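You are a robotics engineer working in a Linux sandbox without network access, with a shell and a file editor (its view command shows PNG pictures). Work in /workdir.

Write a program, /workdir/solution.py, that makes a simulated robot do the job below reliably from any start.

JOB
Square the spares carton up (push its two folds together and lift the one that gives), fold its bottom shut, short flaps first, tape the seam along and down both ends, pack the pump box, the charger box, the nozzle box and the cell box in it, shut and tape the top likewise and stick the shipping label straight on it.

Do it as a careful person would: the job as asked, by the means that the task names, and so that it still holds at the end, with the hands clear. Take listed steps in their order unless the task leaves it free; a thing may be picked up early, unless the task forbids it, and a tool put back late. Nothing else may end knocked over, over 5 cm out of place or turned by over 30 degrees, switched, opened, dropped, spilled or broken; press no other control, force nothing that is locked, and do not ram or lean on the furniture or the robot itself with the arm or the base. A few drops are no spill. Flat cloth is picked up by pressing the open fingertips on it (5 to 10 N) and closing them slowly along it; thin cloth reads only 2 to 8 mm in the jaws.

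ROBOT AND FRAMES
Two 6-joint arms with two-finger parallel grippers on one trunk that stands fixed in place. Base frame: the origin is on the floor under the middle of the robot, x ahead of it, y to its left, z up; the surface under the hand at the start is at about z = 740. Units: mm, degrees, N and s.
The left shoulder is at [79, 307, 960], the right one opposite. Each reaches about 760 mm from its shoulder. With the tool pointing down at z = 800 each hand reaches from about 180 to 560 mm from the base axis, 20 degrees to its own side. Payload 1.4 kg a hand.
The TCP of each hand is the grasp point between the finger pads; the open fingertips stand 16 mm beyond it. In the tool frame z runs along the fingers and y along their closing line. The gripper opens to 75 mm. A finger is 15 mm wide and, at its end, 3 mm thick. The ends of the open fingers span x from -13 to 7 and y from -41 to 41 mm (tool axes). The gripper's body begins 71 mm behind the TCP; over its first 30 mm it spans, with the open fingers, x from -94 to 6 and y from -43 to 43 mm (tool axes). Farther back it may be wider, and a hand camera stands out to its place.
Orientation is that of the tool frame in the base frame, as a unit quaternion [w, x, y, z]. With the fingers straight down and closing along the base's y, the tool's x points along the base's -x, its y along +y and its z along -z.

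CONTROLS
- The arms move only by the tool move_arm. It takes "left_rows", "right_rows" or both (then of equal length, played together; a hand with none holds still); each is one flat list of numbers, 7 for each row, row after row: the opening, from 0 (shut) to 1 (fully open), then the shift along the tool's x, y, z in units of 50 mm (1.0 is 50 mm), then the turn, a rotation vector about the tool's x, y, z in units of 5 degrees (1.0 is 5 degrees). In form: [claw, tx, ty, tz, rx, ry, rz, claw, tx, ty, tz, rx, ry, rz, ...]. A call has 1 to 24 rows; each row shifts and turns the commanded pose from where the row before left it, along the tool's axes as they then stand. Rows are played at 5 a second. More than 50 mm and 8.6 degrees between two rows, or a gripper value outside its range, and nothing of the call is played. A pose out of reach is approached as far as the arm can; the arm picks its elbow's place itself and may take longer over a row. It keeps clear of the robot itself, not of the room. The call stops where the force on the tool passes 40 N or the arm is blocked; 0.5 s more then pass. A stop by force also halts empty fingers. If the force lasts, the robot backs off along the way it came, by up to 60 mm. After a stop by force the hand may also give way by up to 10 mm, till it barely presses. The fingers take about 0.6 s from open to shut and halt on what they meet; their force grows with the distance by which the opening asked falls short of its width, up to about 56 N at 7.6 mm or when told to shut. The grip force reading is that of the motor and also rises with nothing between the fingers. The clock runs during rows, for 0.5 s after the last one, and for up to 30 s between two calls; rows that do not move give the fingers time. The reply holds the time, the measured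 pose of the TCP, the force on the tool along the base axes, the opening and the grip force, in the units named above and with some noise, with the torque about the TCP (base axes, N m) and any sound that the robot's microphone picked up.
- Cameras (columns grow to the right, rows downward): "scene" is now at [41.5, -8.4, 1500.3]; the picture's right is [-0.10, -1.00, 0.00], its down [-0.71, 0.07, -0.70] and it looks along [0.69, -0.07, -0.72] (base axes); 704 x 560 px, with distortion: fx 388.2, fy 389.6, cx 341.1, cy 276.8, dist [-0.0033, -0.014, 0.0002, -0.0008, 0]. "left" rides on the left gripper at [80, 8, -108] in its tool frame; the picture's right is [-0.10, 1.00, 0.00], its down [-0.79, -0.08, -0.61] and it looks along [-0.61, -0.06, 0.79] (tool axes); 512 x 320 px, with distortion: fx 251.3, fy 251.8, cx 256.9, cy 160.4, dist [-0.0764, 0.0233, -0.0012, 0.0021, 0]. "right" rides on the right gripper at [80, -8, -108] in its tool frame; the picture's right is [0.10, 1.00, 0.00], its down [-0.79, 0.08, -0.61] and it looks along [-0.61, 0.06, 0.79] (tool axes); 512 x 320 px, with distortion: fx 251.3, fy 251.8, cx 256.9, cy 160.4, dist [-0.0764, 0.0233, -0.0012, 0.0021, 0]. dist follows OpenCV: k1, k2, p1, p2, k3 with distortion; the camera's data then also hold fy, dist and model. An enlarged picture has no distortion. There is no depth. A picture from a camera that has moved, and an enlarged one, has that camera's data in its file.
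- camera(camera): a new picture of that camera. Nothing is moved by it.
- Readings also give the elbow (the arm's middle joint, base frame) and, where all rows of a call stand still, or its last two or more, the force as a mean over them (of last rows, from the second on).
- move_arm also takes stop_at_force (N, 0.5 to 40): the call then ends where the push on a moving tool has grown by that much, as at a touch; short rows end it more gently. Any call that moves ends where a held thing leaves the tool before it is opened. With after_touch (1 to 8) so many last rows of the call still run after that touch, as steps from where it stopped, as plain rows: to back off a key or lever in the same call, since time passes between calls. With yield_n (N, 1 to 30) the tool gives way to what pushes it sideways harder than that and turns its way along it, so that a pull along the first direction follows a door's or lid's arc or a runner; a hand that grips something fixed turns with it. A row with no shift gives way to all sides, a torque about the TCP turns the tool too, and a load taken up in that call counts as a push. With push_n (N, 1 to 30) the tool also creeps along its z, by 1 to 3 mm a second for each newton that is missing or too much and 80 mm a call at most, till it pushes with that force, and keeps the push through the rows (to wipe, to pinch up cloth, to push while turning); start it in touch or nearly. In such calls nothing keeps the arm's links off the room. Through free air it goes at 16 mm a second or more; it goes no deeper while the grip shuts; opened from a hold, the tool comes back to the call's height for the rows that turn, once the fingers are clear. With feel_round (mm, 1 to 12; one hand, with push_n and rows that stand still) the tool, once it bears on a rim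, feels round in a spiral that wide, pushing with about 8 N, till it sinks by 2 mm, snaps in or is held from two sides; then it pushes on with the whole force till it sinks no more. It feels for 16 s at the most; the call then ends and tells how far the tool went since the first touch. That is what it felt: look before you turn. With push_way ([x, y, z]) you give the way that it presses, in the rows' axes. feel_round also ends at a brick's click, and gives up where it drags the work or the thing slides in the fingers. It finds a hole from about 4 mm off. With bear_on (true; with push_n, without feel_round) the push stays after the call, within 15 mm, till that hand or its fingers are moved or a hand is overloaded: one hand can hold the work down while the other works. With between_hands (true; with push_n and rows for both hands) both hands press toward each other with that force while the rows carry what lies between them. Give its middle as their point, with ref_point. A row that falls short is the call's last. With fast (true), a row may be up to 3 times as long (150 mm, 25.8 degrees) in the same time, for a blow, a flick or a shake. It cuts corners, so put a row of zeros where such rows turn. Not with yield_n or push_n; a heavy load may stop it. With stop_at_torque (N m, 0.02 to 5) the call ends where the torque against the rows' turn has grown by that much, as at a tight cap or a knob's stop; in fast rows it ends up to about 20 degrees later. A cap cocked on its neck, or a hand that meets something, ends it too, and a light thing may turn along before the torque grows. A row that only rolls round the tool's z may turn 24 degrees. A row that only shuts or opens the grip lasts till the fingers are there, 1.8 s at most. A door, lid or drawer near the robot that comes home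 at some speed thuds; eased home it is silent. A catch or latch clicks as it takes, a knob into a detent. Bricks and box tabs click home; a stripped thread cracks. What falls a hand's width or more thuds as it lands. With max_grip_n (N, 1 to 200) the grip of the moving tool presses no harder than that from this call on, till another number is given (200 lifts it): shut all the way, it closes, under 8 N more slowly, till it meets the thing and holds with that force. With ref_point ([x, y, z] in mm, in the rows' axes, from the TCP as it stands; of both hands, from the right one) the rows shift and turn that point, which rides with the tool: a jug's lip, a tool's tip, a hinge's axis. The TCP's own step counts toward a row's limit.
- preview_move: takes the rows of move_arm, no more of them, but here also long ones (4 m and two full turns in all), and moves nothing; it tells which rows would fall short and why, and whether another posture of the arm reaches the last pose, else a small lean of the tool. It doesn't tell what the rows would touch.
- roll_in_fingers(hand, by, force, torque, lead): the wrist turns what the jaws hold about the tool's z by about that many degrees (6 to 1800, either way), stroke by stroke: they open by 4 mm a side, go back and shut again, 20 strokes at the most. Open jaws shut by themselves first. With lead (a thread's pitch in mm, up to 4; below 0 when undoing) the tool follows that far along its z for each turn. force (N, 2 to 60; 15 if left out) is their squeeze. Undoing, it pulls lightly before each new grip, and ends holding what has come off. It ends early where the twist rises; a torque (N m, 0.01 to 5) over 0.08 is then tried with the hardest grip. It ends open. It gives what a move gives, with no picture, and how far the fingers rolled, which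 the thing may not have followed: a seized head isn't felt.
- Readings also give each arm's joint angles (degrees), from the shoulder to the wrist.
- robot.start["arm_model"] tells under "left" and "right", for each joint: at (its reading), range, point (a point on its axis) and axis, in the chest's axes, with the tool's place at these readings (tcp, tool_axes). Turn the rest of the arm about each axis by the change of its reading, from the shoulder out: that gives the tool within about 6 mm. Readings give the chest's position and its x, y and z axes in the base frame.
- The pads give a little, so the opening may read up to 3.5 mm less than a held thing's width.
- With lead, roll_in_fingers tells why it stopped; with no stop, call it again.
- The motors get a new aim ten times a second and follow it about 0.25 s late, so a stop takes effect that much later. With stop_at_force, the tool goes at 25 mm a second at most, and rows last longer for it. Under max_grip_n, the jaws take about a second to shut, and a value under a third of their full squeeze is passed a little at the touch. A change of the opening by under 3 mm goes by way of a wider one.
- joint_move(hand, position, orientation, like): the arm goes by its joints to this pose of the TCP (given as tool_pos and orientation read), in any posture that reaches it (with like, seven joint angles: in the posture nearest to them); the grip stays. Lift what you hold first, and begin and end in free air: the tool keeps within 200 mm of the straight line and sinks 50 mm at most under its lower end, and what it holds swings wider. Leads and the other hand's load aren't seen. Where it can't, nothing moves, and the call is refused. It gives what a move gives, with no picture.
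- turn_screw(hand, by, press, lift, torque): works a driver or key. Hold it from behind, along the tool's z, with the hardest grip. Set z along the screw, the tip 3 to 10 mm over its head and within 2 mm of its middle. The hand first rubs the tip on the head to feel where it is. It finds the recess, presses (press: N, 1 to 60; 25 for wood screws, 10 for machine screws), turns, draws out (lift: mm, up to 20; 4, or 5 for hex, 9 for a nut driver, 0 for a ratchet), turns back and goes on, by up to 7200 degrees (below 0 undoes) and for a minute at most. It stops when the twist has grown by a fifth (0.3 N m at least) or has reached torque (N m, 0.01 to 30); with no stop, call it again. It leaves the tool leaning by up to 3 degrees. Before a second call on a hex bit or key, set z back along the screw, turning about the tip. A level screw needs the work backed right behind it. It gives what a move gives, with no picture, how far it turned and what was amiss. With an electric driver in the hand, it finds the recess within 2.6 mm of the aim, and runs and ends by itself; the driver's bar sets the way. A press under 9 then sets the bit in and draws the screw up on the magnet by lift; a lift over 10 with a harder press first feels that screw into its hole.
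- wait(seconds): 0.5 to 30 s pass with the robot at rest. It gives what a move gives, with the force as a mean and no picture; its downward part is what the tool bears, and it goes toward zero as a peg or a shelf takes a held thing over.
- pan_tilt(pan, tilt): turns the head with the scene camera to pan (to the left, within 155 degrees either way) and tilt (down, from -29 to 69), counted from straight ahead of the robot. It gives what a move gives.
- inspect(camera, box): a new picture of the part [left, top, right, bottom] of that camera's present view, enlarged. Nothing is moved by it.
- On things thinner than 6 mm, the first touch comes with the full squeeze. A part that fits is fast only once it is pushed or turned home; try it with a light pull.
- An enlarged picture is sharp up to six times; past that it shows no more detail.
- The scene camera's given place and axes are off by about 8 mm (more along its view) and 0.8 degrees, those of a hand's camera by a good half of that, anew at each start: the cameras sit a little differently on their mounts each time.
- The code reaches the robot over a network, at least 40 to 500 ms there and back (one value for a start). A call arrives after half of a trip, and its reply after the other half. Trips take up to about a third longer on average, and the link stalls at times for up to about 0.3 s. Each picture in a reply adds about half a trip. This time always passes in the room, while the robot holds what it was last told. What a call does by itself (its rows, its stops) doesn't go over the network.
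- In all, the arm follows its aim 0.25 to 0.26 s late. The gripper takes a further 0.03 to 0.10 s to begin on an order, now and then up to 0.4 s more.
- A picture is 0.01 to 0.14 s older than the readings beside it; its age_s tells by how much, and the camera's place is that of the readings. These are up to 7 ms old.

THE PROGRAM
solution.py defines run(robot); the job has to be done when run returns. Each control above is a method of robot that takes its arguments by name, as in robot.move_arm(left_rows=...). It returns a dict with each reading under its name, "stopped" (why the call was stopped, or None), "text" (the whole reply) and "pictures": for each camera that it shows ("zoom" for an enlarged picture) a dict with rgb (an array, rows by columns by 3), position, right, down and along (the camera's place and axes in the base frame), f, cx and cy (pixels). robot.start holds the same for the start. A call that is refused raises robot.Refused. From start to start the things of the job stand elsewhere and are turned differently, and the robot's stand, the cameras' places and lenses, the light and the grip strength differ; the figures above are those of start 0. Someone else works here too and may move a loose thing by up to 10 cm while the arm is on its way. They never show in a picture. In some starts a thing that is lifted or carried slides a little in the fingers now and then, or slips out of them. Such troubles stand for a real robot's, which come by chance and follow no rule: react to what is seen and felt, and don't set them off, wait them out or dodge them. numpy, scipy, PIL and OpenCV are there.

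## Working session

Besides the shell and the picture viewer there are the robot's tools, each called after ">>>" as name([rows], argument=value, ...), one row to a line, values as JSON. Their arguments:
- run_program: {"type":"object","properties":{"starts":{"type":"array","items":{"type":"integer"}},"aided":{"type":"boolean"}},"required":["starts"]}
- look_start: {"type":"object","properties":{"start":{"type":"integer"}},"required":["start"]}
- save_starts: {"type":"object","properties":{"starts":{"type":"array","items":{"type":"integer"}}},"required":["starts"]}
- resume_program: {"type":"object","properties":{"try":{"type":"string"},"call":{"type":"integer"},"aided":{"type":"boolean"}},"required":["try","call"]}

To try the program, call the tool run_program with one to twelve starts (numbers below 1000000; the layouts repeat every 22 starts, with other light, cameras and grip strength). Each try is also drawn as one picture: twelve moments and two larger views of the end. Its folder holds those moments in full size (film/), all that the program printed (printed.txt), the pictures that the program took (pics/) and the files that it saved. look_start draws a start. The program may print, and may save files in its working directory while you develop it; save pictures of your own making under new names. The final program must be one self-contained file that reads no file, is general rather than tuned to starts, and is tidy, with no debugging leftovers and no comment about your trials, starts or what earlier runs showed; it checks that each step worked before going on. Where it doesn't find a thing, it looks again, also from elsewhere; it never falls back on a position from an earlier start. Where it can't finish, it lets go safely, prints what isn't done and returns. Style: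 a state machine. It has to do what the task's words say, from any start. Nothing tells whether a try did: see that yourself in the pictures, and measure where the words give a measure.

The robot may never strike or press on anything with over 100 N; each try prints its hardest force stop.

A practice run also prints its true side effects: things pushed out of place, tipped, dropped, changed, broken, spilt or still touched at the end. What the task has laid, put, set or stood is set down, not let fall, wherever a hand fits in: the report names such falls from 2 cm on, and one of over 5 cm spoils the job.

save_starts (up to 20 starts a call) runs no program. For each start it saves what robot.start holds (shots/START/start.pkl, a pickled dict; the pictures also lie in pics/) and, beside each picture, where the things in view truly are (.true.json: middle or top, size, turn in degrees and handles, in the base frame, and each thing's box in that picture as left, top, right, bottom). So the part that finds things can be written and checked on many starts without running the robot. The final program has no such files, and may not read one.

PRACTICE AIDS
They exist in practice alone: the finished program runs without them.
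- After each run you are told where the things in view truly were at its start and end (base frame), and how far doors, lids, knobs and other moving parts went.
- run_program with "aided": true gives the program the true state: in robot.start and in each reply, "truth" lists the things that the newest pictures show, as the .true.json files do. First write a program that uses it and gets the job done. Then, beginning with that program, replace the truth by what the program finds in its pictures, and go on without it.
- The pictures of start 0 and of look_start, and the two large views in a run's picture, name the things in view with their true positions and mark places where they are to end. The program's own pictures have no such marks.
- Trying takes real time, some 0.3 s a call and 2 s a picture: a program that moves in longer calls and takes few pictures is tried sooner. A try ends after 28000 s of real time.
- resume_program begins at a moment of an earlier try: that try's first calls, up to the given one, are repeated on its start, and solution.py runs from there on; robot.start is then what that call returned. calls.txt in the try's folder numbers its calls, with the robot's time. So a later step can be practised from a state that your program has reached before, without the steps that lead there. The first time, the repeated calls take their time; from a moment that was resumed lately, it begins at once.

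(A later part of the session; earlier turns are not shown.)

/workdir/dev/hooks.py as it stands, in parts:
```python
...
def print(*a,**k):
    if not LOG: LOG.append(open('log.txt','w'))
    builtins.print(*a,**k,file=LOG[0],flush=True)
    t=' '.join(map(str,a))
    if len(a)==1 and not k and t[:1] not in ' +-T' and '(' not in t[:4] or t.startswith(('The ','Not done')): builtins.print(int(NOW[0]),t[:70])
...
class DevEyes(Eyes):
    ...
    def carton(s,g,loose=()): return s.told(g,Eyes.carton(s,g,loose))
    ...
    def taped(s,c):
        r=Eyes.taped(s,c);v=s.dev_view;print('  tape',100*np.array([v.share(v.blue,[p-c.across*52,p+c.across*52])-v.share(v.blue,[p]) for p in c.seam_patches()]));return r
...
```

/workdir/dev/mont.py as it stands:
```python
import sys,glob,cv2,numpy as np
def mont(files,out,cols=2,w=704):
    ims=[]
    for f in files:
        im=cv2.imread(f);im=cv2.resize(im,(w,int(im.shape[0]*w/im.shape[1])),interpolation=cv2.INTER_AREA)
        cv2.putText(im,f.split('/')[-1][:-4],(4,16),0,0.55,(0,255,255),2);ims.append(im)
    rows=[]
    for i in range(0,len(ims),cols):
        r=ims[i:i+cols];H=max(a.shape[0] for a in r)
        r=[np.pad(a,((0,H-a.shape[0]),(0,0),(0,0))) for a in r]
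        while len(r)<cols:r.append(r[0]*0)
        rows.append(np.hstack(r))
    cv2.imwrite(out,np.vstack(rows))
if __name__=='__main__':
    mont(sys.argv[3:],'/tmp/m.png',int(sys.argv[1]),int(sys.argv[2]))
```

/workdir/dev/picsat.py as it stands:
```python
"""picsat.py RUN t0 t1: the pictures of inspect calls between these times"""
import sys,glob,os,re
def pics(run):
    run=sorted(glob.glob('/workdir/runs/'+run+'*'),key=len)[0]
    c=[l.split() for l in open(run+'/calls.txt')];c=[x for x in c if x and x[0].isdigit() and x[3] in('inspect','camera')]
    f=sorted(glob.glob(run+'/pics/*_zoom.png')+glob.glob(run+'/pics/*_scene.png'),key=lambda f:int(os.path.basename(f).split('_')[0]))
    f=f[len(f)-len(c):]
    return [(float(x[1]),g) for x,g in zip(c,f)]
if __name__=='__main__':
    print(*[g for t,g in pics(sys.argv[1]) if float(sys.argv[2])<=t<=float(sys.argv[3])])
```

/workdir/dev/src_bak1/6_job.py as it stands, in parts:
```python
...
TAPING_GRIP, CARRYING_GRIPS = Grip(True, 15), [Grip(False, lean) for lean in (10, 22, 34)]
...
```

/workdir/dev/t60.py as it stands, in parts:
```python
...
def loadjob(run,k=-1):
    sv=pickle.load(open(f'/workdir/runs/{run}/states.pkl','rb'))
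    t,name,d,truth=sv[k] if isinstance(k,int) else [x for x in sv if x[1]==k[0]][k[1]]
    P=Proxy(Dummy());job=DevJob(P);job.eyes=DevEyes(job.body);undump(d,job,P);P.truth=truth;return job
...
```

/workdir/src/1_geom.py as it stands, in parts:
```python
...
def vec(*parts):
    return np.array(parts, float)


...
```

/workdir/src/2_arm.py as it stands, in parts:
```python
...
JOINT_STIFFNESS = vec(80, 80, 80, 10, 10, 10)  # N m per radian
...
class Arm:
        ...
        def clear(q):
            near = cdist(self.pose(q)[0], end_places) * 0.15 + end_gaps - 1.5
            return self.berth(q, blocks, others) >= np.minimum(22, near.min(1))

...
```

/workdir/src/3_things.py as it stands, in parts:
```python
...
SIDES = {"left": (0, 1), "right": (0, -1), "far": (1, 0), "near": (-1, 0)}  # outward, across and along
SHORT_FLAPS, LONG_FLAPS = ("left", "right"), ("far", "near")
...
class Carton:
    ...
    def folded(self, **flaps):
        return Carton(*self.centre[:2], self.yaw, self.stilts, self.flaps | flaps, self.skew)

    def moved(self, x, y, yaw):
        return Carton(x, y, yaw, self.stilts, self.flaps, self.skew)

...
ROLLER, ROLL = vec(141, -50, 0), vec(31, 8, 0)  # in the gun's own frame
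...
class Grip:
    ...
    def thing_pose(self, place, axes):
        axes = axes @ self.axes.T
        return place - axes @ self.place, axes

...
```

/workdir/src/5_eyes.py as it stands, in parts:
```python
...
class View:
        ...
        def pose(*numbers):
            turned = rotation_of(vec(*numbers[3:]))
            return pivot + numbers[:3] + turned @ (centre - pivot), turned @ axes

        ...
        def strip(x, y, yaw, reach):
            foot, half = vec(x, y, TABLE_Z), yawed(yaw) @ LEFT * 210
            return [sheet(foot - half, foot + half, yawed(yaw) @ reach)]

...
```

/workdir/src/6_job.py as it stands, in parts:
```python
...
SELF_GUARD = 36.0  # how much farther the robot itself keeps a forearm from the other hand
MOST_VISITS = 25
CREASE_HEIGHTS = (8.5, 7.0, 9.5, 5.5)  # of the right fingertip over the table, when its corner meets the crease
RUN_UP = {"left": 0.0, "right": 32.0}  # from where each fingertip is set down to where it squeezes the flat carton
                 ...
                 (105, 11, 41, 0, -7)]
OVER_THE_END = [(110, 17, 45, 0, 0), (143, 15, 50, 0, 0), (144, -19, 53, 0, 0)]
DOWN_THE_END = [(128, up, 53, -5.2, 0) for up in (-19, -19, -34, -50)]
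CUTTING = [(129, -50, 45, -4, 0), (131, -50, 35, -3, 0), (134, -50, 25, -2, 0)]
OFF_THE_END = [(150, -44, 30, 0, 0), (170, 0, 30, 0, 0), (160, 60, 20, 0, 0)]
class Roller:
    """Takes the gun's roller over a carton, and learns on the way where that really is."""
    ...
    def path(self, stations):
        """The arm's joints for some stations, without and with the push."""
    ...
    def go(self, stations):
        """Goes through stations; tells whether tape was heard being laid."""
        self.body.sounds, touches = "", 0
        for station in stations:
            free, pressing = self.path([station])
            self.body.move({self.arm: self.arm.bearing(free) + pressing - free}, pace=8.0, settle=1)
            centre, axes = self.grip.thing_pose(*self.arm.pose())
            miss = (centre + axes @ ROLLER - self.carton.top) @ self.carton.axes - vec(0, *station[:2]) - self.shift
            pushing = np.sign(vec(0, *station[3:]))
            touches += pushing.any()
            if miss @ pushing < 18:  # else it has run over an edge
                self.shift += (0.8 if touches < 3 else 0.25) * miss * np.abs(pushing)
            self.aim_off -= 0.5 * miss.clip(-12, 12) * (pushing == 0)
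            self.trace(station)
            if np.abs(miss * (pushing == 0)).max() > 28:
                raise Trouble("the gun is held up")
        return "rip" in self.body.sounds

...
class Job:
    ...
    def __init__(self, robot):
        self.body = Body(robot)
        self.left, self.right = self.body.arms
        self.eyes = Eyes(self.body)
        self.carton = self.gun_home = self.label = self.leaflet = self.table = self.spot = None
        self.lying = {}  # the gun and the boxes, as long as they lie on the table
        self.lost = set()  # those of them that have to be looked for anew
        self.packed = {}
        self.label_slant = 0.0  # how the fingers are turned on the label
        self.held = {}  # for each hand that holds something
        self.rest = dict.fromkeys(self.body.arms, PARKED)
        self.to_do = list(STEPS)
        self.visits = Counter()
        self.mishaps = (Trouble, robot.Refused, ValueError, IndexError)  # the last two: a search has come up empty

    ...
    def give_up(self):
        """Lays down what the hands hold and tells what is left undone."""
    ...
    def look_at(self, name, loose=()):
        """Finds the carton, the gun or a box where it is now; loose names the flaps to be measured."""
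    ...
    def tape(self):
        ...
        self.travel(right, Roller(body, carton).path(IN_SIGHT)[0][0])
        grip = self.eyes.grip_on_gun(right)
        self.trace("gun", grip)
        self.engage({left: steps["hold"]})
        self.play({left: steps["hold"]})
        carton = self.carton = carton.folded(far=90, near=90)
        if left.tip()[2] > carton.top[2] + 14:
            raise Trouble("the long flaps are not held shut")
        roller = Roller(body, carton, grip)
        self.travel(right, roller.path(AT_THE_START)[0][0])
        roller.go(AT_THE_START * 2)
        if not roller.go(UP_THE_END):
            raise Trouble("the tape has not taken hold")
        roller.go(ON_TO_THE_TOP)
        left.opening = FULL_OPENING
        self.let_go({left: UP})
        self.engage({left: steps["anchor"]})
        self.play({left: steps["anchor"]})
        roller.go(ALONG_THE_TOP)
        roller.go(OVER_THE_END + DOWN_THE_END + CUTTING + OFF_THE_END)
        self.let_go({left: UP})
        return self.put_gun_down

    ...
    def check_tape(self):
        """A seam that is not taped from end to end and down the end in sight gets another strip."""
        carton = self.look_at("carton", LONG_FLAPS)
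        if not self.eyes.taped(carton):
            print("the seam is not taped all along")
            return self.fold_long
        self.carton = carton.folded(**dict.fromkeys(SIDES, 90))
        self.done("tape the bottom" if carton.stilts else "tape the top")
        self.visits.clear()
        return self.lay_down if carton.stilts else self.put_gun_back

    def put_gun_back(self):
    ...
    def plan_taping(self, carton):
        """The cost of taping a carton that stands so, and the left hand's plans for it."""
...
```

```bash
cd /workdir; export OMP_NUM_THREADS=1 OPENBLAS_NUM_THREADS=1; cat > dev/t93.py <<'EOF'
exec(open('/workdir/dev/t60.py').read().split("\nif __name__=='__main__':\n    job")[0])
P_=builtins.print
np.set_printoptions(precision=0,suppress=True,linewidth=200)
import re
for run in sorted(glob.glob('/workdir/runs/10[45]_start*')):
    run=os.path.basename(run);L=open(f'/workdir/runs/{run}/log.txt').read()
    rolls=re.findall(r'roll 128 -19 53 -5 0 \| (.*?) \| F (\[.*?\]) sh (.*?) \|',L)
    for k in(0,1):
        try: job=loadjob(run,('put_gun_down',k))
        except Exception: continue
        c=job.carton.folded(**dict.fromkeys(SIDES,90))
        f,p=Roller(job.body,c).path(DOWN_THE_END)
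        P_(run[4:],c.centre[:2],round(c.yaw),p[0],job.right.offsets[3:],*[a+' '+b for a,b,_ in rolls[2*k:2*k+2]])
job=loadjob('105_start371',('put_gun_down',0));c=job.carton
for yaw in range(22,46,3):
    m=c.moved(*c.centre[:2],yaw);P_(yaw,Roller(job.body,m).path(DOWN_THE_END)[1][0],round(job.plan_taping(m)[0],2))
EOF
python dev/t93.py
```

```text
start330 [ 414. -281.] 30 [ 72. -19. 143. -11. 148. -44.] [-1.  1. -1.] -6 130 -15 [ 4.1 -8.5 -3.7] 0 130 -21 [ 2.  -6.8 -2. ]
start330 [ 447. -271.] 33 [ 67.  -3. 154. -42. 141. -47.] [-1.  1. -1.] -2 126 -22 [ 1.3 -6.3 -2. ] 1 126 -23 [ 1.2 -6.4 -2. ]
start331 [ 376. -149.] 34 [ 87.   4. 119.  -5. 159. -36.] [ 0.  1. -1.] -2 130 -20 [ 2.6 -7.2 -2. ] -2 130 -21 [ 2.3 -6.9 -1.8]
start331 [ 390. -152.] 29 [ 83.  18. 124. -23. 159. -36.] [ 0.  1. -1.] -3 128 -25 [ 1.5 -6.1 -1.7] -1 128 -26 [ 1.7 -6.4 -1.7]
start332 [ 417. -147.] 38 [ 80.   0. 127. -14. 149. -44.] [-2. -0. -2.] -2 126 -21 [ 2.  -6.6 -2.3] 1 125 -24 [ 1.2 -6.2 -1.8]
start332 [ 415. -156.] 31 [ 77.  18. 128. -30. 154. -41.] [-2. -0. -2.] -3 126 -22 [ 1.5 -6.2 -1.7] -1 126 -24 [ 1.5 -6.1 -1.4]
start333 [ 419. -153.] 39 [ 81.  -3. 129. -19. 148. -45.] [4. 2. 0.] -5 128 -23 [ 1.8 -6.3 -1.5] -1 128 -24 [ 2.  -6.6 -1.5]
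start333 [ 417. -152.] 35 [ 80.  13. 134. -38. 151. -43.] [4. 2. 0.] -5 128 -22 [ 2.4 -6.7 -2.1] -1 128 -24 [ 2.1 -6.6 -1.8]
start334 [ 340. -180.] 28 [ 90.   5. 116.   6. 167. -28.] [ 1. -0.  1.] -4 126 -23 [ 5.4 -7.1 -1.7] -1 126 -28 [ 3.7 -6.6 -1.2]
start336 [ 437. -148.] 41 [ 80.  -3. 129. -19. 147. -44.] [ 2.  0. -3.] -5 124 -25 [ 1.4 -6.  -1.8] -1 125 -26 [ 1.9 -6.6 -2. ]
start336 [ 431. -158.] 38 [ 80.   9. 139. -40. 149. -43.] [ 2.  0. -3.] -4 126 -25 [ 1.3 -5.9 -1.4] -0 126 -26 [ 1.2 -6.  -1.5]
start337 [ 411. -192.] 41 [ 83. -13. 138. -12. 151. -45.] [-2. -1. -0.] -2 126 -20 [ 3.1 -7.9 -3.4] 1 126 -24 [ 2.3 -7.4 -2.9]
start337 [ 414. -193.] 34 [ 79.   9. 140. -33. 154. -43.] [-2. -1. -0.] -2 125 -22 [ 0.3 -5.2 -1. ] -1 125 -23 [ 0.9 -6.  -1.7]
start338 [ 411. -271.] 30 [ 74. -17. 141. -10. 150. -44.] [-1.  2. -1.] -4 126 -20 [ 2.7 -8.  -3.6] 1 126 -24 [ 1.4 -7.1 -2.6]
start338 [ 411. -276.] 27 [ 72.  -0. 150. -35. 151. -43.] [-1.  2. -1.]
start339 [ 456. -157.] 40 [ 74.  -2. 130. -17. 141. -52.] [-1.  2.  3.] -2 130 -20 [ 2.8 -7.6 -3.1] 0 131 -22 [ 2.2 -7.1 -2.4]
start339 [ 451. -164.] 37 [ 74.  12. 137. -37. 144. -51.] [-1.  2.  3.] -2 128 -23 [ 1.3 -6.1 -1.7] 1 128 -25 [ 0.3 -5.4 -1. ]
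start340 [ 428. -154.] 37 [ 80.   1. 125. -17. 150. -49.] [ 1. -1.  3.] -4 125 -22 [ 0.9 -5.2 -1.2] 0 126 -25 [ 0.5 -5.1 -0.8]
start340 [ 419. -152.] 35 [ 81.  15. 132. -35. 153. -47.] [ 1. -1.  3.] -2 133 -17 [ 3.  -7.8 -2.7] -2 134 -17 [ 2.9 -7.7 -2.7]
start341 [ 397. -150.] 39 [ 86.  -1. 126. -13. 155. -43.] [ 1. -1. -1.] -3 126 -25 [ 1.3 -5.8 -1.1] -1 126 -25 [ 1.7 -6.1 -1.3]
start341 [ 427. -147.] 36 [ 79.  15. 132. -36. 152. -45.] [ 1. -1. -1.] -4 130 -23 [ 3.2 -7.1 -1.5] -3 129 -23 [ 3.1 -6.9 -1.3]
start349 [ 382. -201.] 35 [ 92.  -7. 130. -12. 164. -34.] [ 9. -1. -2.] -5 134 -20 [ 5.5 -7.   0.2] -2 134 -20 [ 3.6 -6.2  0.4]
start349 [ 373. -201.] 37 [ 95.   2. 144. -33. 165. -33.] [ 9. -1. -2.] -28 75 16 [5.4 1.8 2.1] -30 76 18 [7.4 4.3 4.7]
start356 [ 337. -169.] 26 [ 89.   9. 111.   9. 168. -27.] [ 1. -0.  1.] 0 135 -22 [ 2.8 -6.3 -0.6] -0 135 -21 [ 2.  -5.6 -0. ]
start356 [ 341. -169.] 24 [ 88.  20. 119.  -8. 168. -26.] [ 1. -0.  1.]
start357 [ 454. -147.] 42 [ 76.  -3. 130. -20. 142. -50.] [-0. -0.  1.] -1 128 -23 [ 1.2 -6.1 -1.6] -1 128 -23 [ 1.6 -6.4 -1.8]
start357 [ 447. -154.] 38 [ 76.  12. 137. -40. 145. -49.] [-0. -0.  1.] -2 130 -21 [ 2.4 -7.4 -2.8] -0 130 -22 [ 1.6 -6.7 -2.2]
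start360 [ 413. -269.] 31 [ 74. -18. 141. -11. 148. -44.] [-1.  2. -1.] 1 129 -16 [ 3.  -7.8 -2.4] 0 129 -18 [ 2.5 -7.3 -2. ]
start360 [ 409. -268.] 28 [ 73.  -1. 150. -35. 151. -43.] [-1.  2. -1.] -5 124 -23 [ 4.7 -8.6 -3.5] -0 124 -25 [ 4.7 -8.7 -3.4]
start364 [ 427. -152.] 39 [ 80.  -1. 128. -17. 148. -48.] [0. 1. 2.] -3 128 -22 [ 1.9 -6.8 -2.3] -0 128 -23 [ 1.6 -6.7 -2.1]
start364 [ 415. -155.] 33 [ 80.  17. 130. -33. 153. -45.] [0. 1. 2.] 0 135 -15 [ 2.6 -7.3 -1.6] -0 135 -16 [ 0.9 -6.1 -0.9]
start365 [ 421. -151.] 38 [ 80.   0. 127. -17. 150. -47.] [1. 0. 2.] -2 131 -20 [ 1.5 -6.8 -1.9] -2 131 -20 [ 1.1 -6.4 -1.7]
start365 [ 409. -154.] 32 [ 80.  16. 130. -33. 155. -44.] [1. 0. 2.] -2 130 -21 [ 1.  -6.2 -2. ] -1 130 -22 [ 0.6 -6.  -1.9]
start366 [ 426. -150.] 39 [ 80.  -0. 127. -16. 150. -46.] [-1. -1. -0.] -4 125 -22 [ 1.4 -6.  -1.7] 0 125 -25 [ 0.6 -5.6 -1.3]
start366 [ 416. -154.] 35 [ 80.  14. 134. -34. 154. -44.] [-1. -1. -0.] 0 130 -21 [ 0.8 -6.1 -1.7] 0 130 -21 [ 0.4 -5.8 -1.5]
start367 [ 427. -186.] 37 [ 77.  -6. 133. -17. 146. -47.] [1. 2. 1.] -3 130 -21 [ 1.2 -6.4 -2.2] -1 129 -23 [ 0.7 -6.1 -1.8]
start367 [ 415. -193.] 34 [ 78.   7. 142. -37. 150. -45.] [1. 2. 1.] -1 130 -21 [ 1.3 -6.2 -1.4] -1 130 -21 [ 1.7 -6.4 -1.5]
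start368 [ 426. -151.] 40 [ 79.  -1. 128. -14. 147. -48.] [-2.  1.  3.] -3 126 -24 [ 0.3 -5.5 -1.5] -1 125 -25 [ 0.3 -5.3 -1.1]
start368 [ 415. -154.] 38 [ 80.  12. 136. -34. 150. -47.] [-2.  1.  3.] -3 128 -23 [ 2.4 -6.9 -2.1] 0 128 -25 [ 1.7 -6.4 -1.5]
start369 [ 331. -150.] 28 [ 90.  12. 109.   9. 169. -26.] [-1. -1. -2.] -1 126 -23 [-1.8 -5.6 -2.1] -1 126 -24 [-1.9 -5.7 -2.2]
start369 [ 339. -146.] 27 [ 88.  21. 119. -12. 168. -28.] [-1. -1. -2.] -1 129 -23 [ 4.2 -7.4 -1.8] -1 130 -22 [ 4.3 -7.1 -1.4]
start370 [ 392. -151.] 38 [ 87.  -1. 127. -13. 154. -41.] [ 1.  1. -1.] -5 128 -22 [ 3.4 -7.3 -2.4] -2 128 -24 [ 3.3 -7.3 -2.2]
start370 [ 390. -149.] 33 [ 85.  15. 130. -30. 157. -39.] [ 1.  1. -1.] -2 130 -24 [ 2.7 -7.3 -2.1] -2 130 -24 [ 2.6 -7.2 -2.1]
start371 [ 370. -200.] 31 [ 90.  -2. 124.  -8. 167. -31.] [ 9. -2. -2.] -2 144 -27 [ 6.4 -7.2  1.3] -26 90 14 [2.9 1.4 1.7]
start371 [ 367. -204.] 28 [ 89.  10. 134. -27. 168. -29.] [ 9. -2. -2.] -2 144 -27 [ 8.2 -7.7  0.5] -25 82 14 [3.1 1.  1.2]
start373 [ 449. -148.] 40 [ 78.  -1. 128. -19. 147. -46.] [ 1. -2. -2.] -4 125 -22 [-0.  -4.7 -0.8] 0 126 -24 [-0.2 -5.  -0.8]
start373 [ 447. -154.] 39 [ 78.  11. 138. -40. 148. -45.] [ 1. -2. -2.] -2 129 -24 [ 1.3 -6.1 -1.5] -1 129 -24 [ 1.6 -6.3 -1.6]
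22 [ 85.   7. 113.  -2. 170. -26.] 13.53
25 [ 87.   4. 117.  -4. 169. -28.] 4.13
28 [ 89.   1. 121.  -6. 168. -29.] 1.99
31 [ 91.  -3. 125.  -8. 167. -31.] 2.29
34 [ 93.  -6. 128.  -9. 166. -32.] 5.23
37 [ 95. -10. 131. -10. 166. -33.] 24.88
40 [ 97. -13. 135. -11. 165. -34.] 58.07
43 [100. -17. 138. -10. 164. -35.] 66.34
```

```bash
cd /workdir; export OMP_NUM_THREADS=1 OPENBLAS_NUM_THREADS=1; a=$(python dev/picsat.py 105_start371 1119 1121 | awk '{print $NF}'); b=$(python dev/picsat.py 105_start371 2151 2152.5 | awk '{print $2}'); grep -n "check_tape" runs/105_start370/log.txt | cut -c1-60; t=$(grep -o "check_tape [0-9]*" runs/105_start370/log.txt | tail -1 | cut -d' ' -f2); c=$(python dev/picsat.py 105_start370 $((t-1)) $((t+1)) | awk '{print $2}'); python dev/mont.py 3 620 $a $b $c
```

```text
67:== put_gun_down 1001 == check_tape 1037   see carton [ 39
156:== put_gun_down 2110 == check_tape 2145   see carton [ 3
```

View /tmp/m.png

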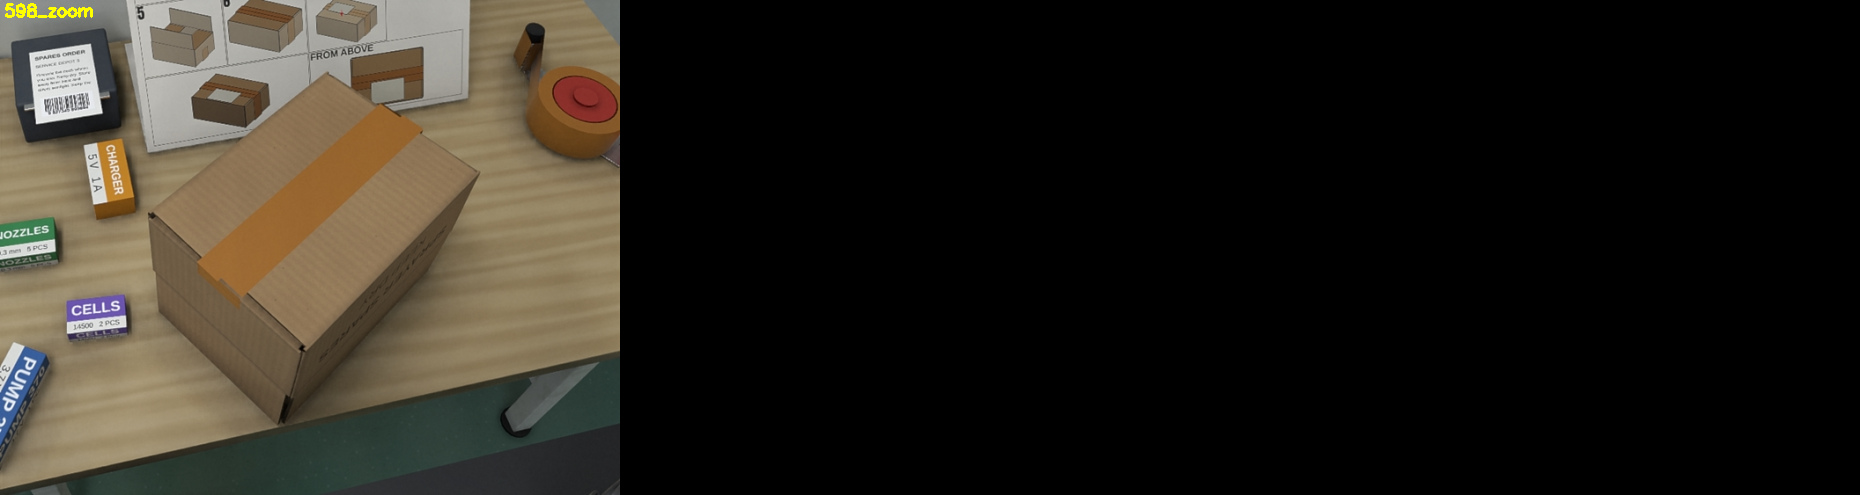

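```bash
cd /workdir; export OMP_NUM_THREADS=1 OPENBLAS_NUM_THREADS=1; python - <<'EOF'
import sys;sys.path.insert(0,'dev');from ed import Ed
e=Ed('src/6_job.py')
e.rep("(143, 15, 50, 0, 0), (144, -19, 53, 0, 0)]","(143, 15, 50, 0, 0), (144, -28, 53, 0, 0)]")
e.rep("for up in (-19, -19, -34, -50)]","for up in (-22, -22, -36, -50)]")
e.rep('''            self.aim_off -= 0.5 * miss.clip(-12, 12) * (pushing == 0)
''','''            if touches != 1:  # at the first touch, a wall that is nearer than thought also turns the roller aside
                self.aim_off -= 0.5 * miss.clip(-12, 12) * (pushing == 0)
''')
e.rep('''        roller.go(OVER_THE_END + DOWN_THE_END + CUTTING + OFF_THE_END)
''','''        roller.go(OVER_THE_END + DOWN_THE_END + CUTTING)
        self.strip_cut = True
        roller.go(OFF_THE_END)
''')
e.rep('''        roller = Roller(body, carton, grip)
''','''        roller, self.strip_cut = Roller(body, carton, grip), False
''')
e.rep('''        self.label_slant = 0.0 ''','''        self.strip_cut = False  # whether the roller got to the end of its way with the last strip
        self.label_slant = 0.0 ''')
e.rep('''        """A seam that is not taped from end to end and down the end in sight gets another strip."""
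        carton = self.look_at("carton", LONG_FLAPS)
        if not self.eyes.taped(carton):
''','''        """A seam gets another strip unless the last was rolled to its end and is seen along it and down the end."""
        carton = self.look_at("carton", LONG_FLAPS)
        if not (self.strip_cut and self.eyes.taped(carton)):
''')
e.rep('''            print("the seam is not taped all along")
            return self.fold_long
''','''            print("the seam is not taped all along")
            return self.fold_long if self.visits["tape"] < MOST_STRIPS else self.give_up()
''')
e.rep("MOST_VISITS = 25\n","MOST_VISITS, MOST_STRIPS = 25, 7\n")
e.rep('''        self.visits.clear()
''','''        self.visits.clear()
        self.strip_cut = False
''')
EOF
sed -n 136,215p src/6_job.py;  python dev/build.py RECOVER=6 LOOKS=False VERBOSE=roll at=105_start371:tape:0 UNTIL=lay_down
```

```text
    def give_up(self):
        """Lays down what the hands hold and tells what is left undone."""
        for arm, held in list(self.held.items()):
            try:
                self.lay(arm, held.origin, check=False)
            except self.mishaps as trouble:
                print(f"the {held.name} is still in the {arm.name} hand: {trouble}")
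        self.come_clear()
        print("Not done: " + "; ".join(self.to_do))

    def come_clear(self):
        """Takes the push off, draws the hands back and parks them; what has slipped from them counts as lost."""
        for arm, held in list(self.held.items()):
            if arm.width < held.grip.width - 6:
                self.forget(arm)
                self.lying[held.name] = held.origin
                self.lost.add(held.name)
        busy = [arm for arm in self.body.arms if np.abs(arm.told - self.rest[arm]).max() > 8]
        for arm in busy:
            self.body.reset(arm)
        for arm in busy:
            try:
                back = UP - arm.pose()[1][:, 2]
                self.body.move({arm: arm.bearing(arm.nudged(arm.read, back * 30))}, pace=10.0)
                self.park(arm)
            except self.mishaps as trouble:
                print(f"the {arm.name} arm did not come clear: {trouble}")

    def lay_leftovers(self):
        """Lays down what a hand was carrying when trouble came."""
        if self.left in self.held:
            name, _, origin = self.held[self.left]
            self.ferry(name, lambda places: np.linalg.norm(places.centre - origin.centre, axis=-1) / 200)
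        if self.right in self.held and self.held[self.right].name != "gun":
            self.lay(self.right, self.held[self.right].origin)
            self.park()
        if self.right in self.held and self.held[self.right].grip in CARRYING_GRIPS:
            self.move_gun(self.gun_rest())

    # ---- the room, and getting about in it

    def room(self, but=None):
        """Everything that stands about, apart from the carton and from the thing named."""
        beside = Block(vec(500, self.table[1, 1] + 325, TABLE_Z), EYE, vec(330, 300, 50))  # whatever lies next to the table
        blocks = [TABLE, beside] + leaflet_blocks(*self.leaflet) + [feeder_block(self.label)]
        return blocks + [block for name, thing in self.lying.items() if name != but for block in blocks_of(thing)]

    def need_room(self, plans, limit=ROOMY, but=None):
        """Makes sure that plans are roomy enough to be tried; less will do where new looks have brought no better."""
        gaps = {name: min(arm.clearance(plan.free, blocks_of(thing), opening=0).min() for arm, plan in plans.items())
                for name, thing in self.lying.items() if name != but}
        tightest = min(gaps, key=gaps.get, default=None)
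        if tightest and gaps[tightest] < (4 if total_cost(plans) < limit else 12) and self.may_move(tightest):
            raise InTheWay(tightest, thinned(np.vstack([arm.balls(plan.free, 0)[0] for arm, plan in plans.items()])))
        if total_cost(plans) > limit * (1 if self.visits["lacking room"] < 3 else 2):
            self.visits["lacking room"] += 1
            raise Trouble("no room for the hands")

    def need_floor(self, carton):
        """Makes sure that nothing lies where the carton is to come."""
        for name, thing in self.lying.items():
            balls = placed(GUN_BALLS, thing.centre, thing.axes) if name == "gun" else box_balls(thing)
            if gaps_to_blocks(balls, carton.blocks()).min() < 10 and self.may_move(name):
                raise InTheWay(name, vec(*carton.middle()[:2], TABLE_Z, 165)[None])

    def may_move(self, name):
        return self.visits["moving the " + name] < 3 and not self.held

    def travel(self, arm, goal, but=None, pace=40.0):
        """Takes one arm to goal through free air; where it is hemmed in, it rises a little first."""
        other = self.body.other(arm)
        blocks = self.room(but) + self.carton.blocks()
        if arm.unsure:
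            self.body.reset(arm)
        way = arm.route(goal, blocks, other.balls()[0])
        if way is None and arm.berth(arm.read, blocks, other.balls()[0]) < 15:
            self.body.move({arm: arm.bearing(arm.nudged(arm.read, UP * 30))}, pace=10.0)
            way = arm.route(goal, blocks, other.balls()[0])
        if way is None:
            raise Trouble(f"no way for the {arm.name} arm")
resume 105_start371 call 471 971.6 971.6
```

>>> resume_program(try="105_start371", call=471, aided=true)

```text
start 371: the program ran to its end; ended at 1492 s after 223 calls; force stops 0; side effects: none; picture: runs/107_start371/film.png
truly, at the start (base frame, mm): spares carton middle [425.0, -200.0, 742.0], turned -90.0 degrees; pump box middle [318.0, 107.0, 757.0], turned 148.0 degrees; spares carton inside top [380.0, -200.0, 828.0], turned -90.0 degrees; charger box middle [556.0, -24.0, 757.0], turned -179.0 degrees; nozzle box middle [468.0, -1.0, 754.0], turned -90.0 degrees; cell box middle [390.0, 12.0, 751.0], turned -95.0 degrees; shipping label middle [665.0, 10.0, 815.0], turned -90.0 degrees; folded teal t-shirt middle [307.0, 346.0, 769.0], turned -89.0 degrees; spares carton left bottom flap middle [335.0, -165.0, 749.0], turned to 0.0 degrees (shut 90.0, open 0.0); spares carton front bottom flap middle [331.0, -200.0, 742.0], turned to 0.0 degrees (shut 90.0, open 0.0); folded teal t-shirt middle [315.0, 337.0, 749.0], turned -91.0 degrees; spares carton left wall middle [425.0, -165.0, 749.0], turned to 2.0 degrees (shut 90.0, open 0.0); spares carton back bottom flap middle [331.0, -370.0, 752.0], turned to 0.0 degrees (shut 90.0, open 0.0); spares carton back wall middle [425.0, -370.0, 752.0], turned to 178.0 degrees (shut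 90.0, open 0.0); spares carton left top flap middle [515.0, -165.0, 749.0], turned to 0.0 degrees (shut 90.0, open 0.0); spares carton front top flap middle [519.0, -200.0, 742.0], turned to 0.0 degrees (shut 90.0, open 0.0)
truly, at the end (base frame, mm): spares carton middle [313.0, -250.0, 876.0], turned -58.0 degrees; pump box middle [318.0, 107.0, 757.0], turned 148.0 degrees; spares carton inside top [386.0, -204.0, 921.0], turned -58.0 degrees; charger box middle [556.0, -24.0, 757.0], turned -179.0 degrees; nozzle box middle [490.0, 79.0, 754.0], turned -93.0 degrees; cell box middle [390.0, 12.0, 751.0], turned -95.0 degrees; shipping label middle [665.0, 10.0, 815.0], turned -90.0 degrees; red tape gun middle [493.0, -631.0, 769.0], turned 31.0 degrees; folded teal t-shirt middle [307.0, 346.0, 769.0], turned -89.0 degrees; folded teal t-shirt middle [315.0, 337.0, 749.0], turned -91.0 degrees; spares carton right wall middle [450.0, -305.0, 876.0], turned to 91.5 degrees (shut 90.0, open 0.0); spares carton front bottom flap middle [349.0, -227.0, 927.0], turned to 90.3 degrees (shut 90.0, open 0.0); spares carton right bottom flap middle [426.0, -269.0, 921.0], turned to 92.8 degrees (shut 90.0, open 0.0); spares carton front top flap middle [314.0, -249.0, 783.0], turned to 2.0 degrees (shut 90.0, open 0.0)
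truly, parts that move: spares carton left bottom flap turns from 90 (shut) to 0 (open) degrees: 0 at the start, 0 to 94 on the way, 93.8 at the end; spares carton front bottom flap turns from 90 (shut) to 0 (open) degrees: 0 at the start, 0 to 90.4 on the way, 90.3 at the end; spares carton left wall turns from 90 (shut) to 0 (open) degrees: 2 at the start, 2 to 91.5 on the way, 91.5 at the end; spares carton back bottom flap turns from 90 (shut) to 0 (open) degrees: 0 at the start, 0 to 90.4 on the way, 90.4 at the end; spares carton back wall turns from 90 (shut) to 0 (open) degrees: 178 at the start, 88.5 to 178 on the way, 88.5 at the end; spares carton left top flap turns from 90 (shut) to 0 (open) degrees: 0 at the start, 0 to 0 on the way, 0 at the end; spares carton front top flap turns from 90 (shut) to 0 (open) degrees: 0 at the start, 0 to 4.2 on the way, 2 at the end; spares carton right top flap turns from 90 (shut) to 0 (open) degrees: -0 at the start, -0 to -0 on the way, -0 at the end
1074 tape: the gun is held up
1116 the seam is not taped all along
1248 tape: the gun is held up
1291 the seam is not taped all along
```

```bash
cd /workdir; grep -A1 "roll 1[1-4][0-9] " runs/107_start371/log.txt | grep -v "^--" | sed 's/ L .*  / /; s/\[3[01].*//' | cut -c1-130; grep "tape \[\|see carton" runs/107_start371/log.txt | cut -c1-200; f=$(ls runs/107_start371/pics/*_zoom.png | sort -V | tail -1); python dev/mont.py 1 800 $f
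```

```text
    roll 110 17 45 0 0 | -2 110 17 | F [-1.   1.4  0.8] sh 0 3 -1 | ao 1 7 -2  
        told 89 -14 119 -5 161 -26 read 88 -13 120 -3 159 -24 1064.0
    roll 143 15 50 0 0 | -2 145 13 | F [1.8 1.3 2.3] sh 0 3 -1 | ao 2 8 -2  
        told 93 -2 113 -4 167 -26 read 93 -2 113 -2 164 -22 1066.3
    roll 144 -28 53 0 0 | 1 149 -25 | F [0.5 0.8 0.6] sh 0 3 -1 | ao 2 7 -3  
        told 94 3 119 -17 168 -29 read 94 4 120 -15 166 -26 1068.7
    roll 128 -22 53 -5 0 | -2 146 -30 | F [ 8.2 -7.6  1.4] sh 0 15 -1 | ao 2 7 -3 rip 
        told 92 -0 124 -13 172 -36 read 94 0 123 -16 165 -25 1071.0
    roll 128 -22 53 -5 0 | -17 102 5 | F [ 1.1 -1.7 -1. ] sh 0 15 -1 | ao 8 7 -9  
        told 93 2 121 -11 173 -35 read 93 2 121 -12 170 -31 1072.4
    roll 128 -36 53 -5 0 | -18 87 -1 | F [ 0.4 -3.5 -5.2] sh 0 15 -1 | ao 14 7 -15 snap 
        told 92 5 124 -17 172 -36 read 92 5 125 -20 171 -37 1074.0
    roll 110 17 45 0 0 | -2 114 16 | F [1.3 0.1 0. ] sh 0 6 -1 | ao 2 5 -1  
        told 89 -14 121 -8 161 -29 read 89 -13 122 -6 159 -26 1238.2
    roll 143 15 50 0 0 | -1 148 16 | F [0.7 0.6 0.5] sh 0 6 -1 | ao 3 6 -2  
        told 94 -3 114 -8 166 -30 read 94 -2 116 -7 164 -27 1240.7
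    roll 144 -28 53 0 0 | -0 151 -26 | F [2.3 0.  0.6] sh 0 6 -1 | ao 3 5 -3  
        told 95 3 121 -21 168 -33 read 94 3 122 -19 166 -29 1243.1
    roll 128 -22 53 -5 0 | -4 145 -30 | F [ 9.  -7.2  2.4] sh 0 15 -1 | ao 3 5 -3 rip 
        told 92 -0 126 -17 171 -40 read 94 0 124 -19 165 -28 1245.3
    roll 128 -22 53 -5 0 | -5 141 -27 | F [ 5.5 -3.9  4.2] sh 0 13 -1 | ao 6 5 -1  
        told 93 1 124 -16 172 -39 read 94 2 123 -16 165 -28 1246.7
    roll 128 -36 53 -5 0 | -21 92 -2 | F [ 1.8 -0.6 -0.8] sh 0 13 -1 | ao 12 5 -7 snap 
        told 92 2 126 -19 171 -39 read 93 3 126 -19 170 -37 1248.2
    roll 110 17 45 0 0 | -2 111 15 | F [-0.   0.9  1. ] sh 0 3 -1 | ao 2 5 -1  
        told 88 -15 120 -6 159 -27 read 88 -14 122 -4 157 -24 1411.9
    roll 143 15 50 0 0 | -2 145 15 | F [1.3 0.6 0.9] sh 0 3 -1 | ao 2 6 -2  
        told 93 -4 114 -7 165 -28 read 93 -3 115 -5 163 -25 1414.3
    roll 144 -28 53 0 0 | -1 148 -26 | F [1.9 0.6 1.1] sh 0 3 -1 | ao 3 6 -3  
        told 94 2 121 -19 167 -31 read 94 2 121 -17 164 -27 1416.7
    roll 128 -22 53 -5 0 | -5 138 -29 | F [ 8.  -6.7  2.1] sh 0 8 -1 | ao 3 6 -3 rip 
        told 91 -1 125 -15 170 -38 read 93 -0 124 -17 164 -27 1418.9
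    roll 128 -22 53 -5 0 | -5 135 -27 | F [ 5.2 -4.3  3.4] sh 0 7 -1 | ao 5 6 -1  
        told 92 -0 124 -14 171 -37 read 93 0 124 -16 164 -27 1420.2
    roll 128 -36 53 -5 0 | 1 136 -31 | F [ 2.2 -5.5 -0.6] sh 0 7 -1 | ao 5 6 -4  
        told 91 1 126 -18 170 -38 read 93 1 125 -22 164 -30 1421.6
    roll 128 -50 53 -5 0 | 0 135 -48 | F [ 2.4 -5.2  0.1] sh 0 7 -1 | ao 5 6 -6  
        told 91 3 128 -22 170 -38 read 93 3 128 -25 164 -30 1423.2
    roll 129 -50 45 -4 0 | 2 133 -52 | F [-0.9 -3.4 -1.4] sh 0 7 -1 | ao 4 6 -6  
        told 89 -5 130 -17 165 -29 read 90 -4 130 -21 160 -24 1425.2
    roll 131 -50 35 -3 0 | 2 135 -52 | F [ 0.7 -2.8 -1.4] sh 0 6 -1 | ao 3 6 -6 snap 
        told 85 -15 131 -13 158 -21 read 86 -15 132 -14 153 -16 1427.5
    roll 134 -50 25 -2 0 | 5 141 -50 | F [ 0.2 -1.6 -2. ] sh 0 6 -1 | ao 0 6 -6  
        told 79 -25 133 -10 149 -12 read 80 -24 134 -10 146 -10 1429.7
  see carton [ 369.2 -200.2] yaw 30.5 l 92 r 94 f 49 n 53 err [-18   1  -1  -2   1  -2   0]
  see carton [ 368.5 -203.1] yaw 30.7 l 92 r 94 f 91 n 92 err [-17   0  -1  -2   1   0   1]
  see carton [ 368.5 -203.1] yaw 30.7 l 92 r 94 f 97 n 91 err [-17   0  -1  -2   1   7   1]
  see carton [ 368.4 -203.1] yaw 30.8 l 92 r 94 f 95 n 90 err [-17   0  -1  -2   1   5   0]
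  see carton [ 368.2 -202.9] yaw 30.8 l 92 r 94 f 89 n 90 err [-17   1  -1  -2   1  -2   0]
  see carton [ 368.9 -203.4] yaw 30.7 l 92 r 94 f 97 n 91 err [-17   1  -1  -2   1   7   0]
  see carton [ 368.6 -203.1] yaw 30.7 l 92 r 94 f 96 n 90 err [-17   1  -1  -2   1   6   0]
  see carton [ 368.8 -203.4] yaw 30.9 l 92 r 94 f 90 n 91 err [-18   1  -1  -2   1   0   1]
  tape [45.5 43.3 41.2 39.2 26.7]
```

View /tmp/m.png

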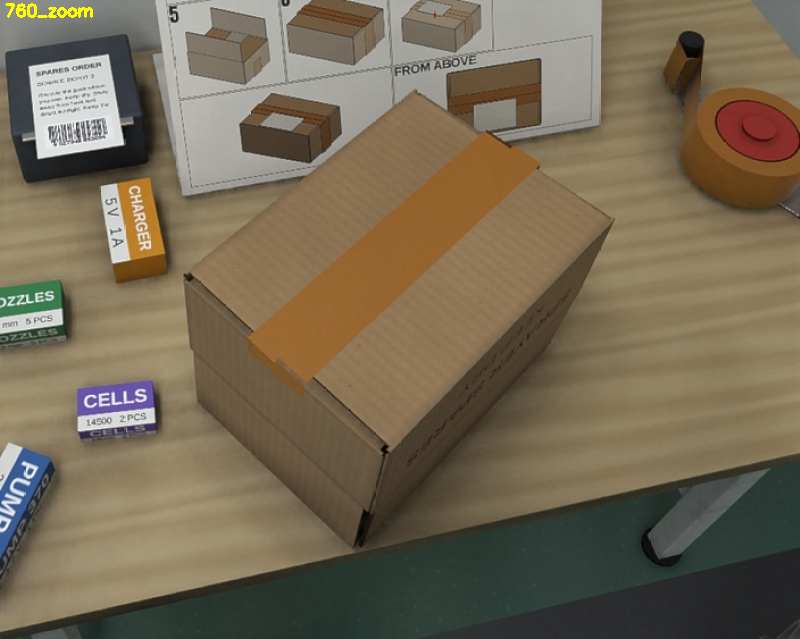

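```bash
cd /workdir; export OMP_NUM_THREADS=1 OPENBLAS_NUM_THREADS=1; cat > dev/t94.py <<'EOF'
exec(open('/workdir/dev/t60.py').read().split("\nif __name__=='__main__':\n    job")[0])
P_=builtins.print
np.set_printoptions(precision=1,suppress=True,linewidth=200)
job=loadjob('105_start371',('put_gun_down',0));c0=job.carton.folded(**dict.fromkeys(SIDES,90));R=job.right
def ro(q,c):
    o,G=TAPING_GRIP.thing_pose(*R.pose(q));return (o+G@ROLLER-c.top)@c.axes
def land(c,st,wall,across=None):
    f,p=Roller(job.body,c).path([st]);f,p=f[0],p[0];out=[]
    for z in(-40,-30,-22,-14,-6,2):
        E=lambda q:0.5*(np.radians(q-p)**2*JOINT_STIFFNESS).sum()*1000
        cons=[{'type':'eq','fun':lambda q:(ro(q,c)-vec(across or 0,wall,z))[(1 if across is None else 0):]}]
        r=minimize(E,f,constraints=cons,method='SLSQP');out.append(r.fun)
    out=np.array(out);return f[4].round(),ro(p,c),out-out.min()
for name,c in(('371',c0),('typ',c0.moved(425,-150,38))):
    for st in((128,-22,53,-5.2,0),(128,-22,47,-5.2,0),(128,-22,53,-4,0)):
        for wall in(128,138):
            P_(name,st,wall,*land(c,st,wall),land(c,st,wall,0.01)[2])
for x,y in((370,-200),(385,-200),(400,-200),(370,-240),(370,-280),(370,-160)):
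    P_(x,y,[(yaw,int(Roller(job.body,m).path(DOWN_THE_END)[1][0][4]),round(job.plan_taping(m)[0],1)) for yaw in(20,24,28,32) for m in[c0.moved(x,y,yaw)]])
EOF
python dev/t94.py; grep -n "self.spot =" -B8 -A3 src/6_job.py
```

```text
371 (128, -22, 53, -5.2, 0) 128 162.0 [-24.4  71.7   8.6] [51.7 10.3  0.  10.4 41.8 94.2] [ 56.8  11.2   0.   11.1  44.4 100.1]
371 (128, -22, 53, -5.2, 0) 138 162.0 [-24.4  71.7   8.6] [ 29.1   0.2   0.   20.6  62.4 125.2] [ 25.    0.    4.8  31.6  80.5 151.7]
371 (128, -22, 47, -5.2, 0) 128 159.0 [-25.9  64.9   6.3] [52.  10.3  0.  10.5 42.1 95.3] [ 66.   12.9   0.   12.6  50.  111.9]
371 (128, -22, 47, -5.2, 0) 138 159.0 [-25.9  64.9   6.3] [ 34.4   2.6   0.   18.2  57.4 117.9] [ 30.    0.    5.1  35.   89.3 167.5]
371 (128, -22, 53, -4, 0) 128 162.0 [-18.6  83.7   0.5] [51.3 10.2  0.  10.3 41.5 93.7] [56.5 11.1  0.  11.  44.2 99.6]
371 (128, -22, 53, -4, 0) 138 162.0 [-18.6  83.7   0.5] [ 29.1   0.3   0.   20.4  61.8 124.2] [ 24.9   0.    4.8  31.4  79.9 150.6]
typ (128, -22, 53, -5.2, 0) 128 150.0 [-30.9  75.8  -1.2] [40.5  8.   0.   8.  31.8 71.2] [50.2  9.8  0.   9.7 38.5 86.3]
typ (128, -22, 53, -5.2, 0) 138 150.0 [-30.9  75.8  -1.2] [27.6  2.4  0.  13.3 42.1 86.2] [ 21.8   0.    4.7  28.7  71.6 133.4]
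typ (128, -22, 47, -5.2, 0) 128 147.0 [-32.2  70.4  -3.3] [39.4  7.8  0.   7.7 30.8 68.9] [57.6 11.2  0.  10.9 43.3 96.5]
typ (128, -22, 47, -5.2, 0) 138 147.0 [-32.2  70.4  -3.3] [29.8  3.7  0.  11.4 37.7 78.8] [ 25.9   0.    4.8  31.5  79.2 147.5]
typ (128, -22, 53, -4, 0) 128 150.0 [-23.5  87.1  -6.9] [40.3  7.9  0.   7.9 31.6 70.8] [50.1  9.8  0.   9.6 38.4 86. ]
typ (128, -22, 53, -4, 0) 138 150.0 [-23.5  87.1  -6.9] [27.6  2.5  0.  13.1 41.7 85.5] [ 21.7   0.    4.7  28.5  71.3 132.7]
370 -200 [(20, 170, np.float64(48.6)), (24, 169, np.float64(6.6)), (28, 167, np.float64(2.0)), (32, 166, np.float64(2.4))]
385 -200 [(20, 168, np.float64(116.6)), (24, 166, np.float64(10.2)), (28, 165, np.float64(2.1)), (32, 164, np.float64(1.4))]
400 -200 [(20, 166, np.float64(297.2)), (24, 164, np.float64(20.2)), (28, 163, np.float64(2.8)), (32, 161, np.float64(1.5))]
370 -240 [(20, 169, np.float64(17.2)), (24, 168, np.float64(3.0)), (28, 167, np.float64(1.3)), (32, 167, np.float64(2.3))]
370 -280 [(20, 168, np.float64(7.1)), (24, 168, np.float64(1.9)), (28, 167, np.float64(1.2)), (32, 167, np.float64(2.0))]
370 -160 [(20, 170, np.float64(139.4)), (24, 169, np.float64(15.2)), (28, 167, np.float64(3.6)), (32, 166, np.float64(3.0))]
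87-
88-class Job:
89-    """The state machine: each state does one step and names the next."""
90-
91-    def __init__(self, robot):
92-        self.body = Body(robot)
93-        self.left, self.right = self.body.arms
94-        self.eyes = Eyes(self.body)
95:        self.carton = self.gun_home = self.label = self.leaflet = self.table = self.spot = None
96-        self.lying = {}  # the gun and the boxes, as long as they lie on the table
97-        self.lost = set()  # those of them that have to be looked for anew
98-        self.packed = {}
--
631-        """How the carton is turned at its spot, so that the right fingers meet its end wall squarely enough to lift it."""
632-        return np.interp(self.spot[1], (-300, -220), (-8, 2))
633-
634-    def stand(self):
635-        """Rolls the lying carton's near end up."""
636-        tube = self.look_at("carton")
637-        if not tube.shut:
638-            self.done("square the carton up")
639:            self.spot = self.work_spot()
640-        result = Carton(*self.spot, self.carry_yaw(), not tube.shut)
641-        plans = self.plan_carry((tube.middle(), tube.yaw), (result.centre, result.yaw), (-90, 0),
642-                                (HALF_HEIGHT + FLAP * result.stilts, HALF_HEIGHT + FLAP))
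```

```bash
cd /workdir; export OMP_NUM_THREADS=1 OPENBLAS_NUM_THREADS=1; python - <<'EOF'
import sys;sys.path.insert(0,'dev');from ed import Ed
e=Ed('src/6_job.py')
e.rep("(143, 15, 50, 0, 0), (144, -28, 53, 0, 0)]","(143, 15, 50, 0, 0), (146, -28, 53, 0, 0), (128, -22, 53, -4, 0)]")
e.rep("for up in (-22, -22, -36, -50)]","for up in (-24, -37, -50)]")
e.rep('''        roller.go(OVER_THE_END + DOWN_THE_END + CUTTING)
''','''        expected = roller.shift[1]
        roller.go(OVER_THE_END)
        roller.shift[2] -= max(0, roller.shift[1] - expected - 3)  # an end met early: the roller is higher than thought
        roller.go(DOWN_THE_END + CUTTING)
''')
EOF
python dev/build.py RECOVER=6 LOOKS=False VERBOSE=roll at=105_start371:tape:0 UNTIL=put_gun_down
```

```text
resume 105_start371 call 471 971.6 971.6
```

>>> resume_program(try="105_start371", call=471, aided=true)

```text
start 371: the program ran to its end; ended at 1098 s after 58 calls; force stops 0; side effects: sp gun is still touched; picture: runs/108_start371/film.png
truly, at the start (base frame, mm): spares carton middle [425.0, -200.0, 742.0], turned -90.0 degrees; pump box middle [318.0, 107.0, 757.0], turned 148.0 degrees; spares carton inside top [380.0, -200.0, 828.0], turned -90.0 degrees; charger box middle [556.0, -24.0, 757.0], turned -179.0 degrees; nozzle box middle [468.0, -1.0, 754.0], turned -90.0 degrees; cell box middle [390.0, 12.0, 751.0], turned -95.0 degrees; shipping label middle [665.0, 10.0, 815.0], turned -90.0 degrees; folded teal t-shirt middle [307.0, 346.0, 769.0], turned -89.0 degrees; spares carton left bottom flap middle [335.0, -165.0, 749.0], turned to 0.0 degrees (shut 90.0, open 0.0); spares carton front bottom flap middle [331.0, -200.0, 742.0], turned to 0.0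 degrees (shut 90.0, open 0.0); folded teal t-shirt middle [315.0, 337.0, 749.0], turned -91.0 degrees; spares carton left wall middle [425.0, -165.0, 749.0], turned to 2.0 degrees (shut 90.0, open 0.0); spares carton back bottom flap middle [331.0, -370.0, 752.0], turned to 0.0 degrees (shut 90.0, open 0.0); spares carton back wall middle [425.0, -370.0, 752.0], turned to 178.0 degrees (shut 90.0, open 0.0); spares carton left top flap middle [515.0, -165.0, 749.0], turned to 0.0 degrees (shut 90.0, open 0.0); spares carton front top flap middle [519.0, -200.0, 742.0], turned to 0.0 degrees (shut 90.0, open 0.0)
truly, at the end (base frame, mm): spares carton middle [311.0, -249.0, 876.0], turned -58.0 degrees; pump box middle [318.0, 107.0, 757.0], turned 148.0 degrees; spares carton inside top [385.0, -204.0, 921.0], turned -58.0 degrees; charger box middle [556.0, -24.0, 757.0], turned -179.0 degrees; nozzle box middle [490.0, 79.0, 754.0], turned -93.0 degrees; cell box middle [390.0, 12.0, 751.0], turned -95.0 degrees; shipping label middle [665.0, 10.0, 815.0], turned -90.0 degrees; red tape gun middle [293.0, -52.0, 1131.0], turned -59.0 degrees; spares carton left bottom flap middle [343.0, -134.0, 920.0], turned to 93.9 degrees (shut 90.0, open 0.0); spares carton back bottom flap middle [419.0, -177.0, 927.0], turned to 90.4 degrees (shut 90.0, open 0.0); spares carton left wall middle [319.0, -98.0, 876.0], turned to 91.4 degrees (shut 90.0, open 0.0); spares carton back wall middle [456.0, -154.0, 876.0], turned to 88.6 degrees (shut 90.0, open 0.0); spares carton front bottom flap middle [348.0, -227.0, 927.0], turned to 90.3 degrees (shut 90.0, open 0.0); spares carton right bottom flap middle [424.0, -269.0, 921.0], turned to 92.9 degrees (shut 90.0, open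 0.0); spares carton left top flap middle [319.0, -98.0, 787.0], turned to 0.0 degrees (shut 90.0, open 0.0); spares carton right wall middle [448.0, -305.0, 876.0], turned to 91.4 degrees (shut 90.0, open 0.0)
truly, parts that move: spares carton left bottom flap turns from 90 (shut) to 0 (open) degrees: 0 at the start, 0 to 94 on the way, 93.9 at the end; spares carton front bottom flap turns from 90 (shut) to 0 (open) degrees: 0 at the start, 0 to 90.4 on the way, 90.3 at the end; spares carton left wall turns from 90 (shut) to 0 (open) degrees: 2 at the start, 2 to 91.4 on the way, 91.4 at the end; spares carton back bottom flap turns from 90 (shut) to 0 (open) degrees: 0 at the start, 0 to 90.4 on the way, 90.4 at the end; spares carton back wall turns from 90 (shut) to 0 (open) degrees: 178 at the start, 88.6 to 178 on the way, 88.6 at the end; spares carton left top flap turns from 90 (shut) to 0 (open) degrees: 0 at the start, 0 to 0 on the way, 0 at the end; spares carton front top flap turns from 90 (shut) to 0 (open) degrees: 0 at the start, 0 to 4.1 on the way, 3.4 at the end; spares carton right top flap turns from 90 (shut) to 0 (open) degrees: -0 at the start, -0 to -0 on the way, -0 at the end
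```

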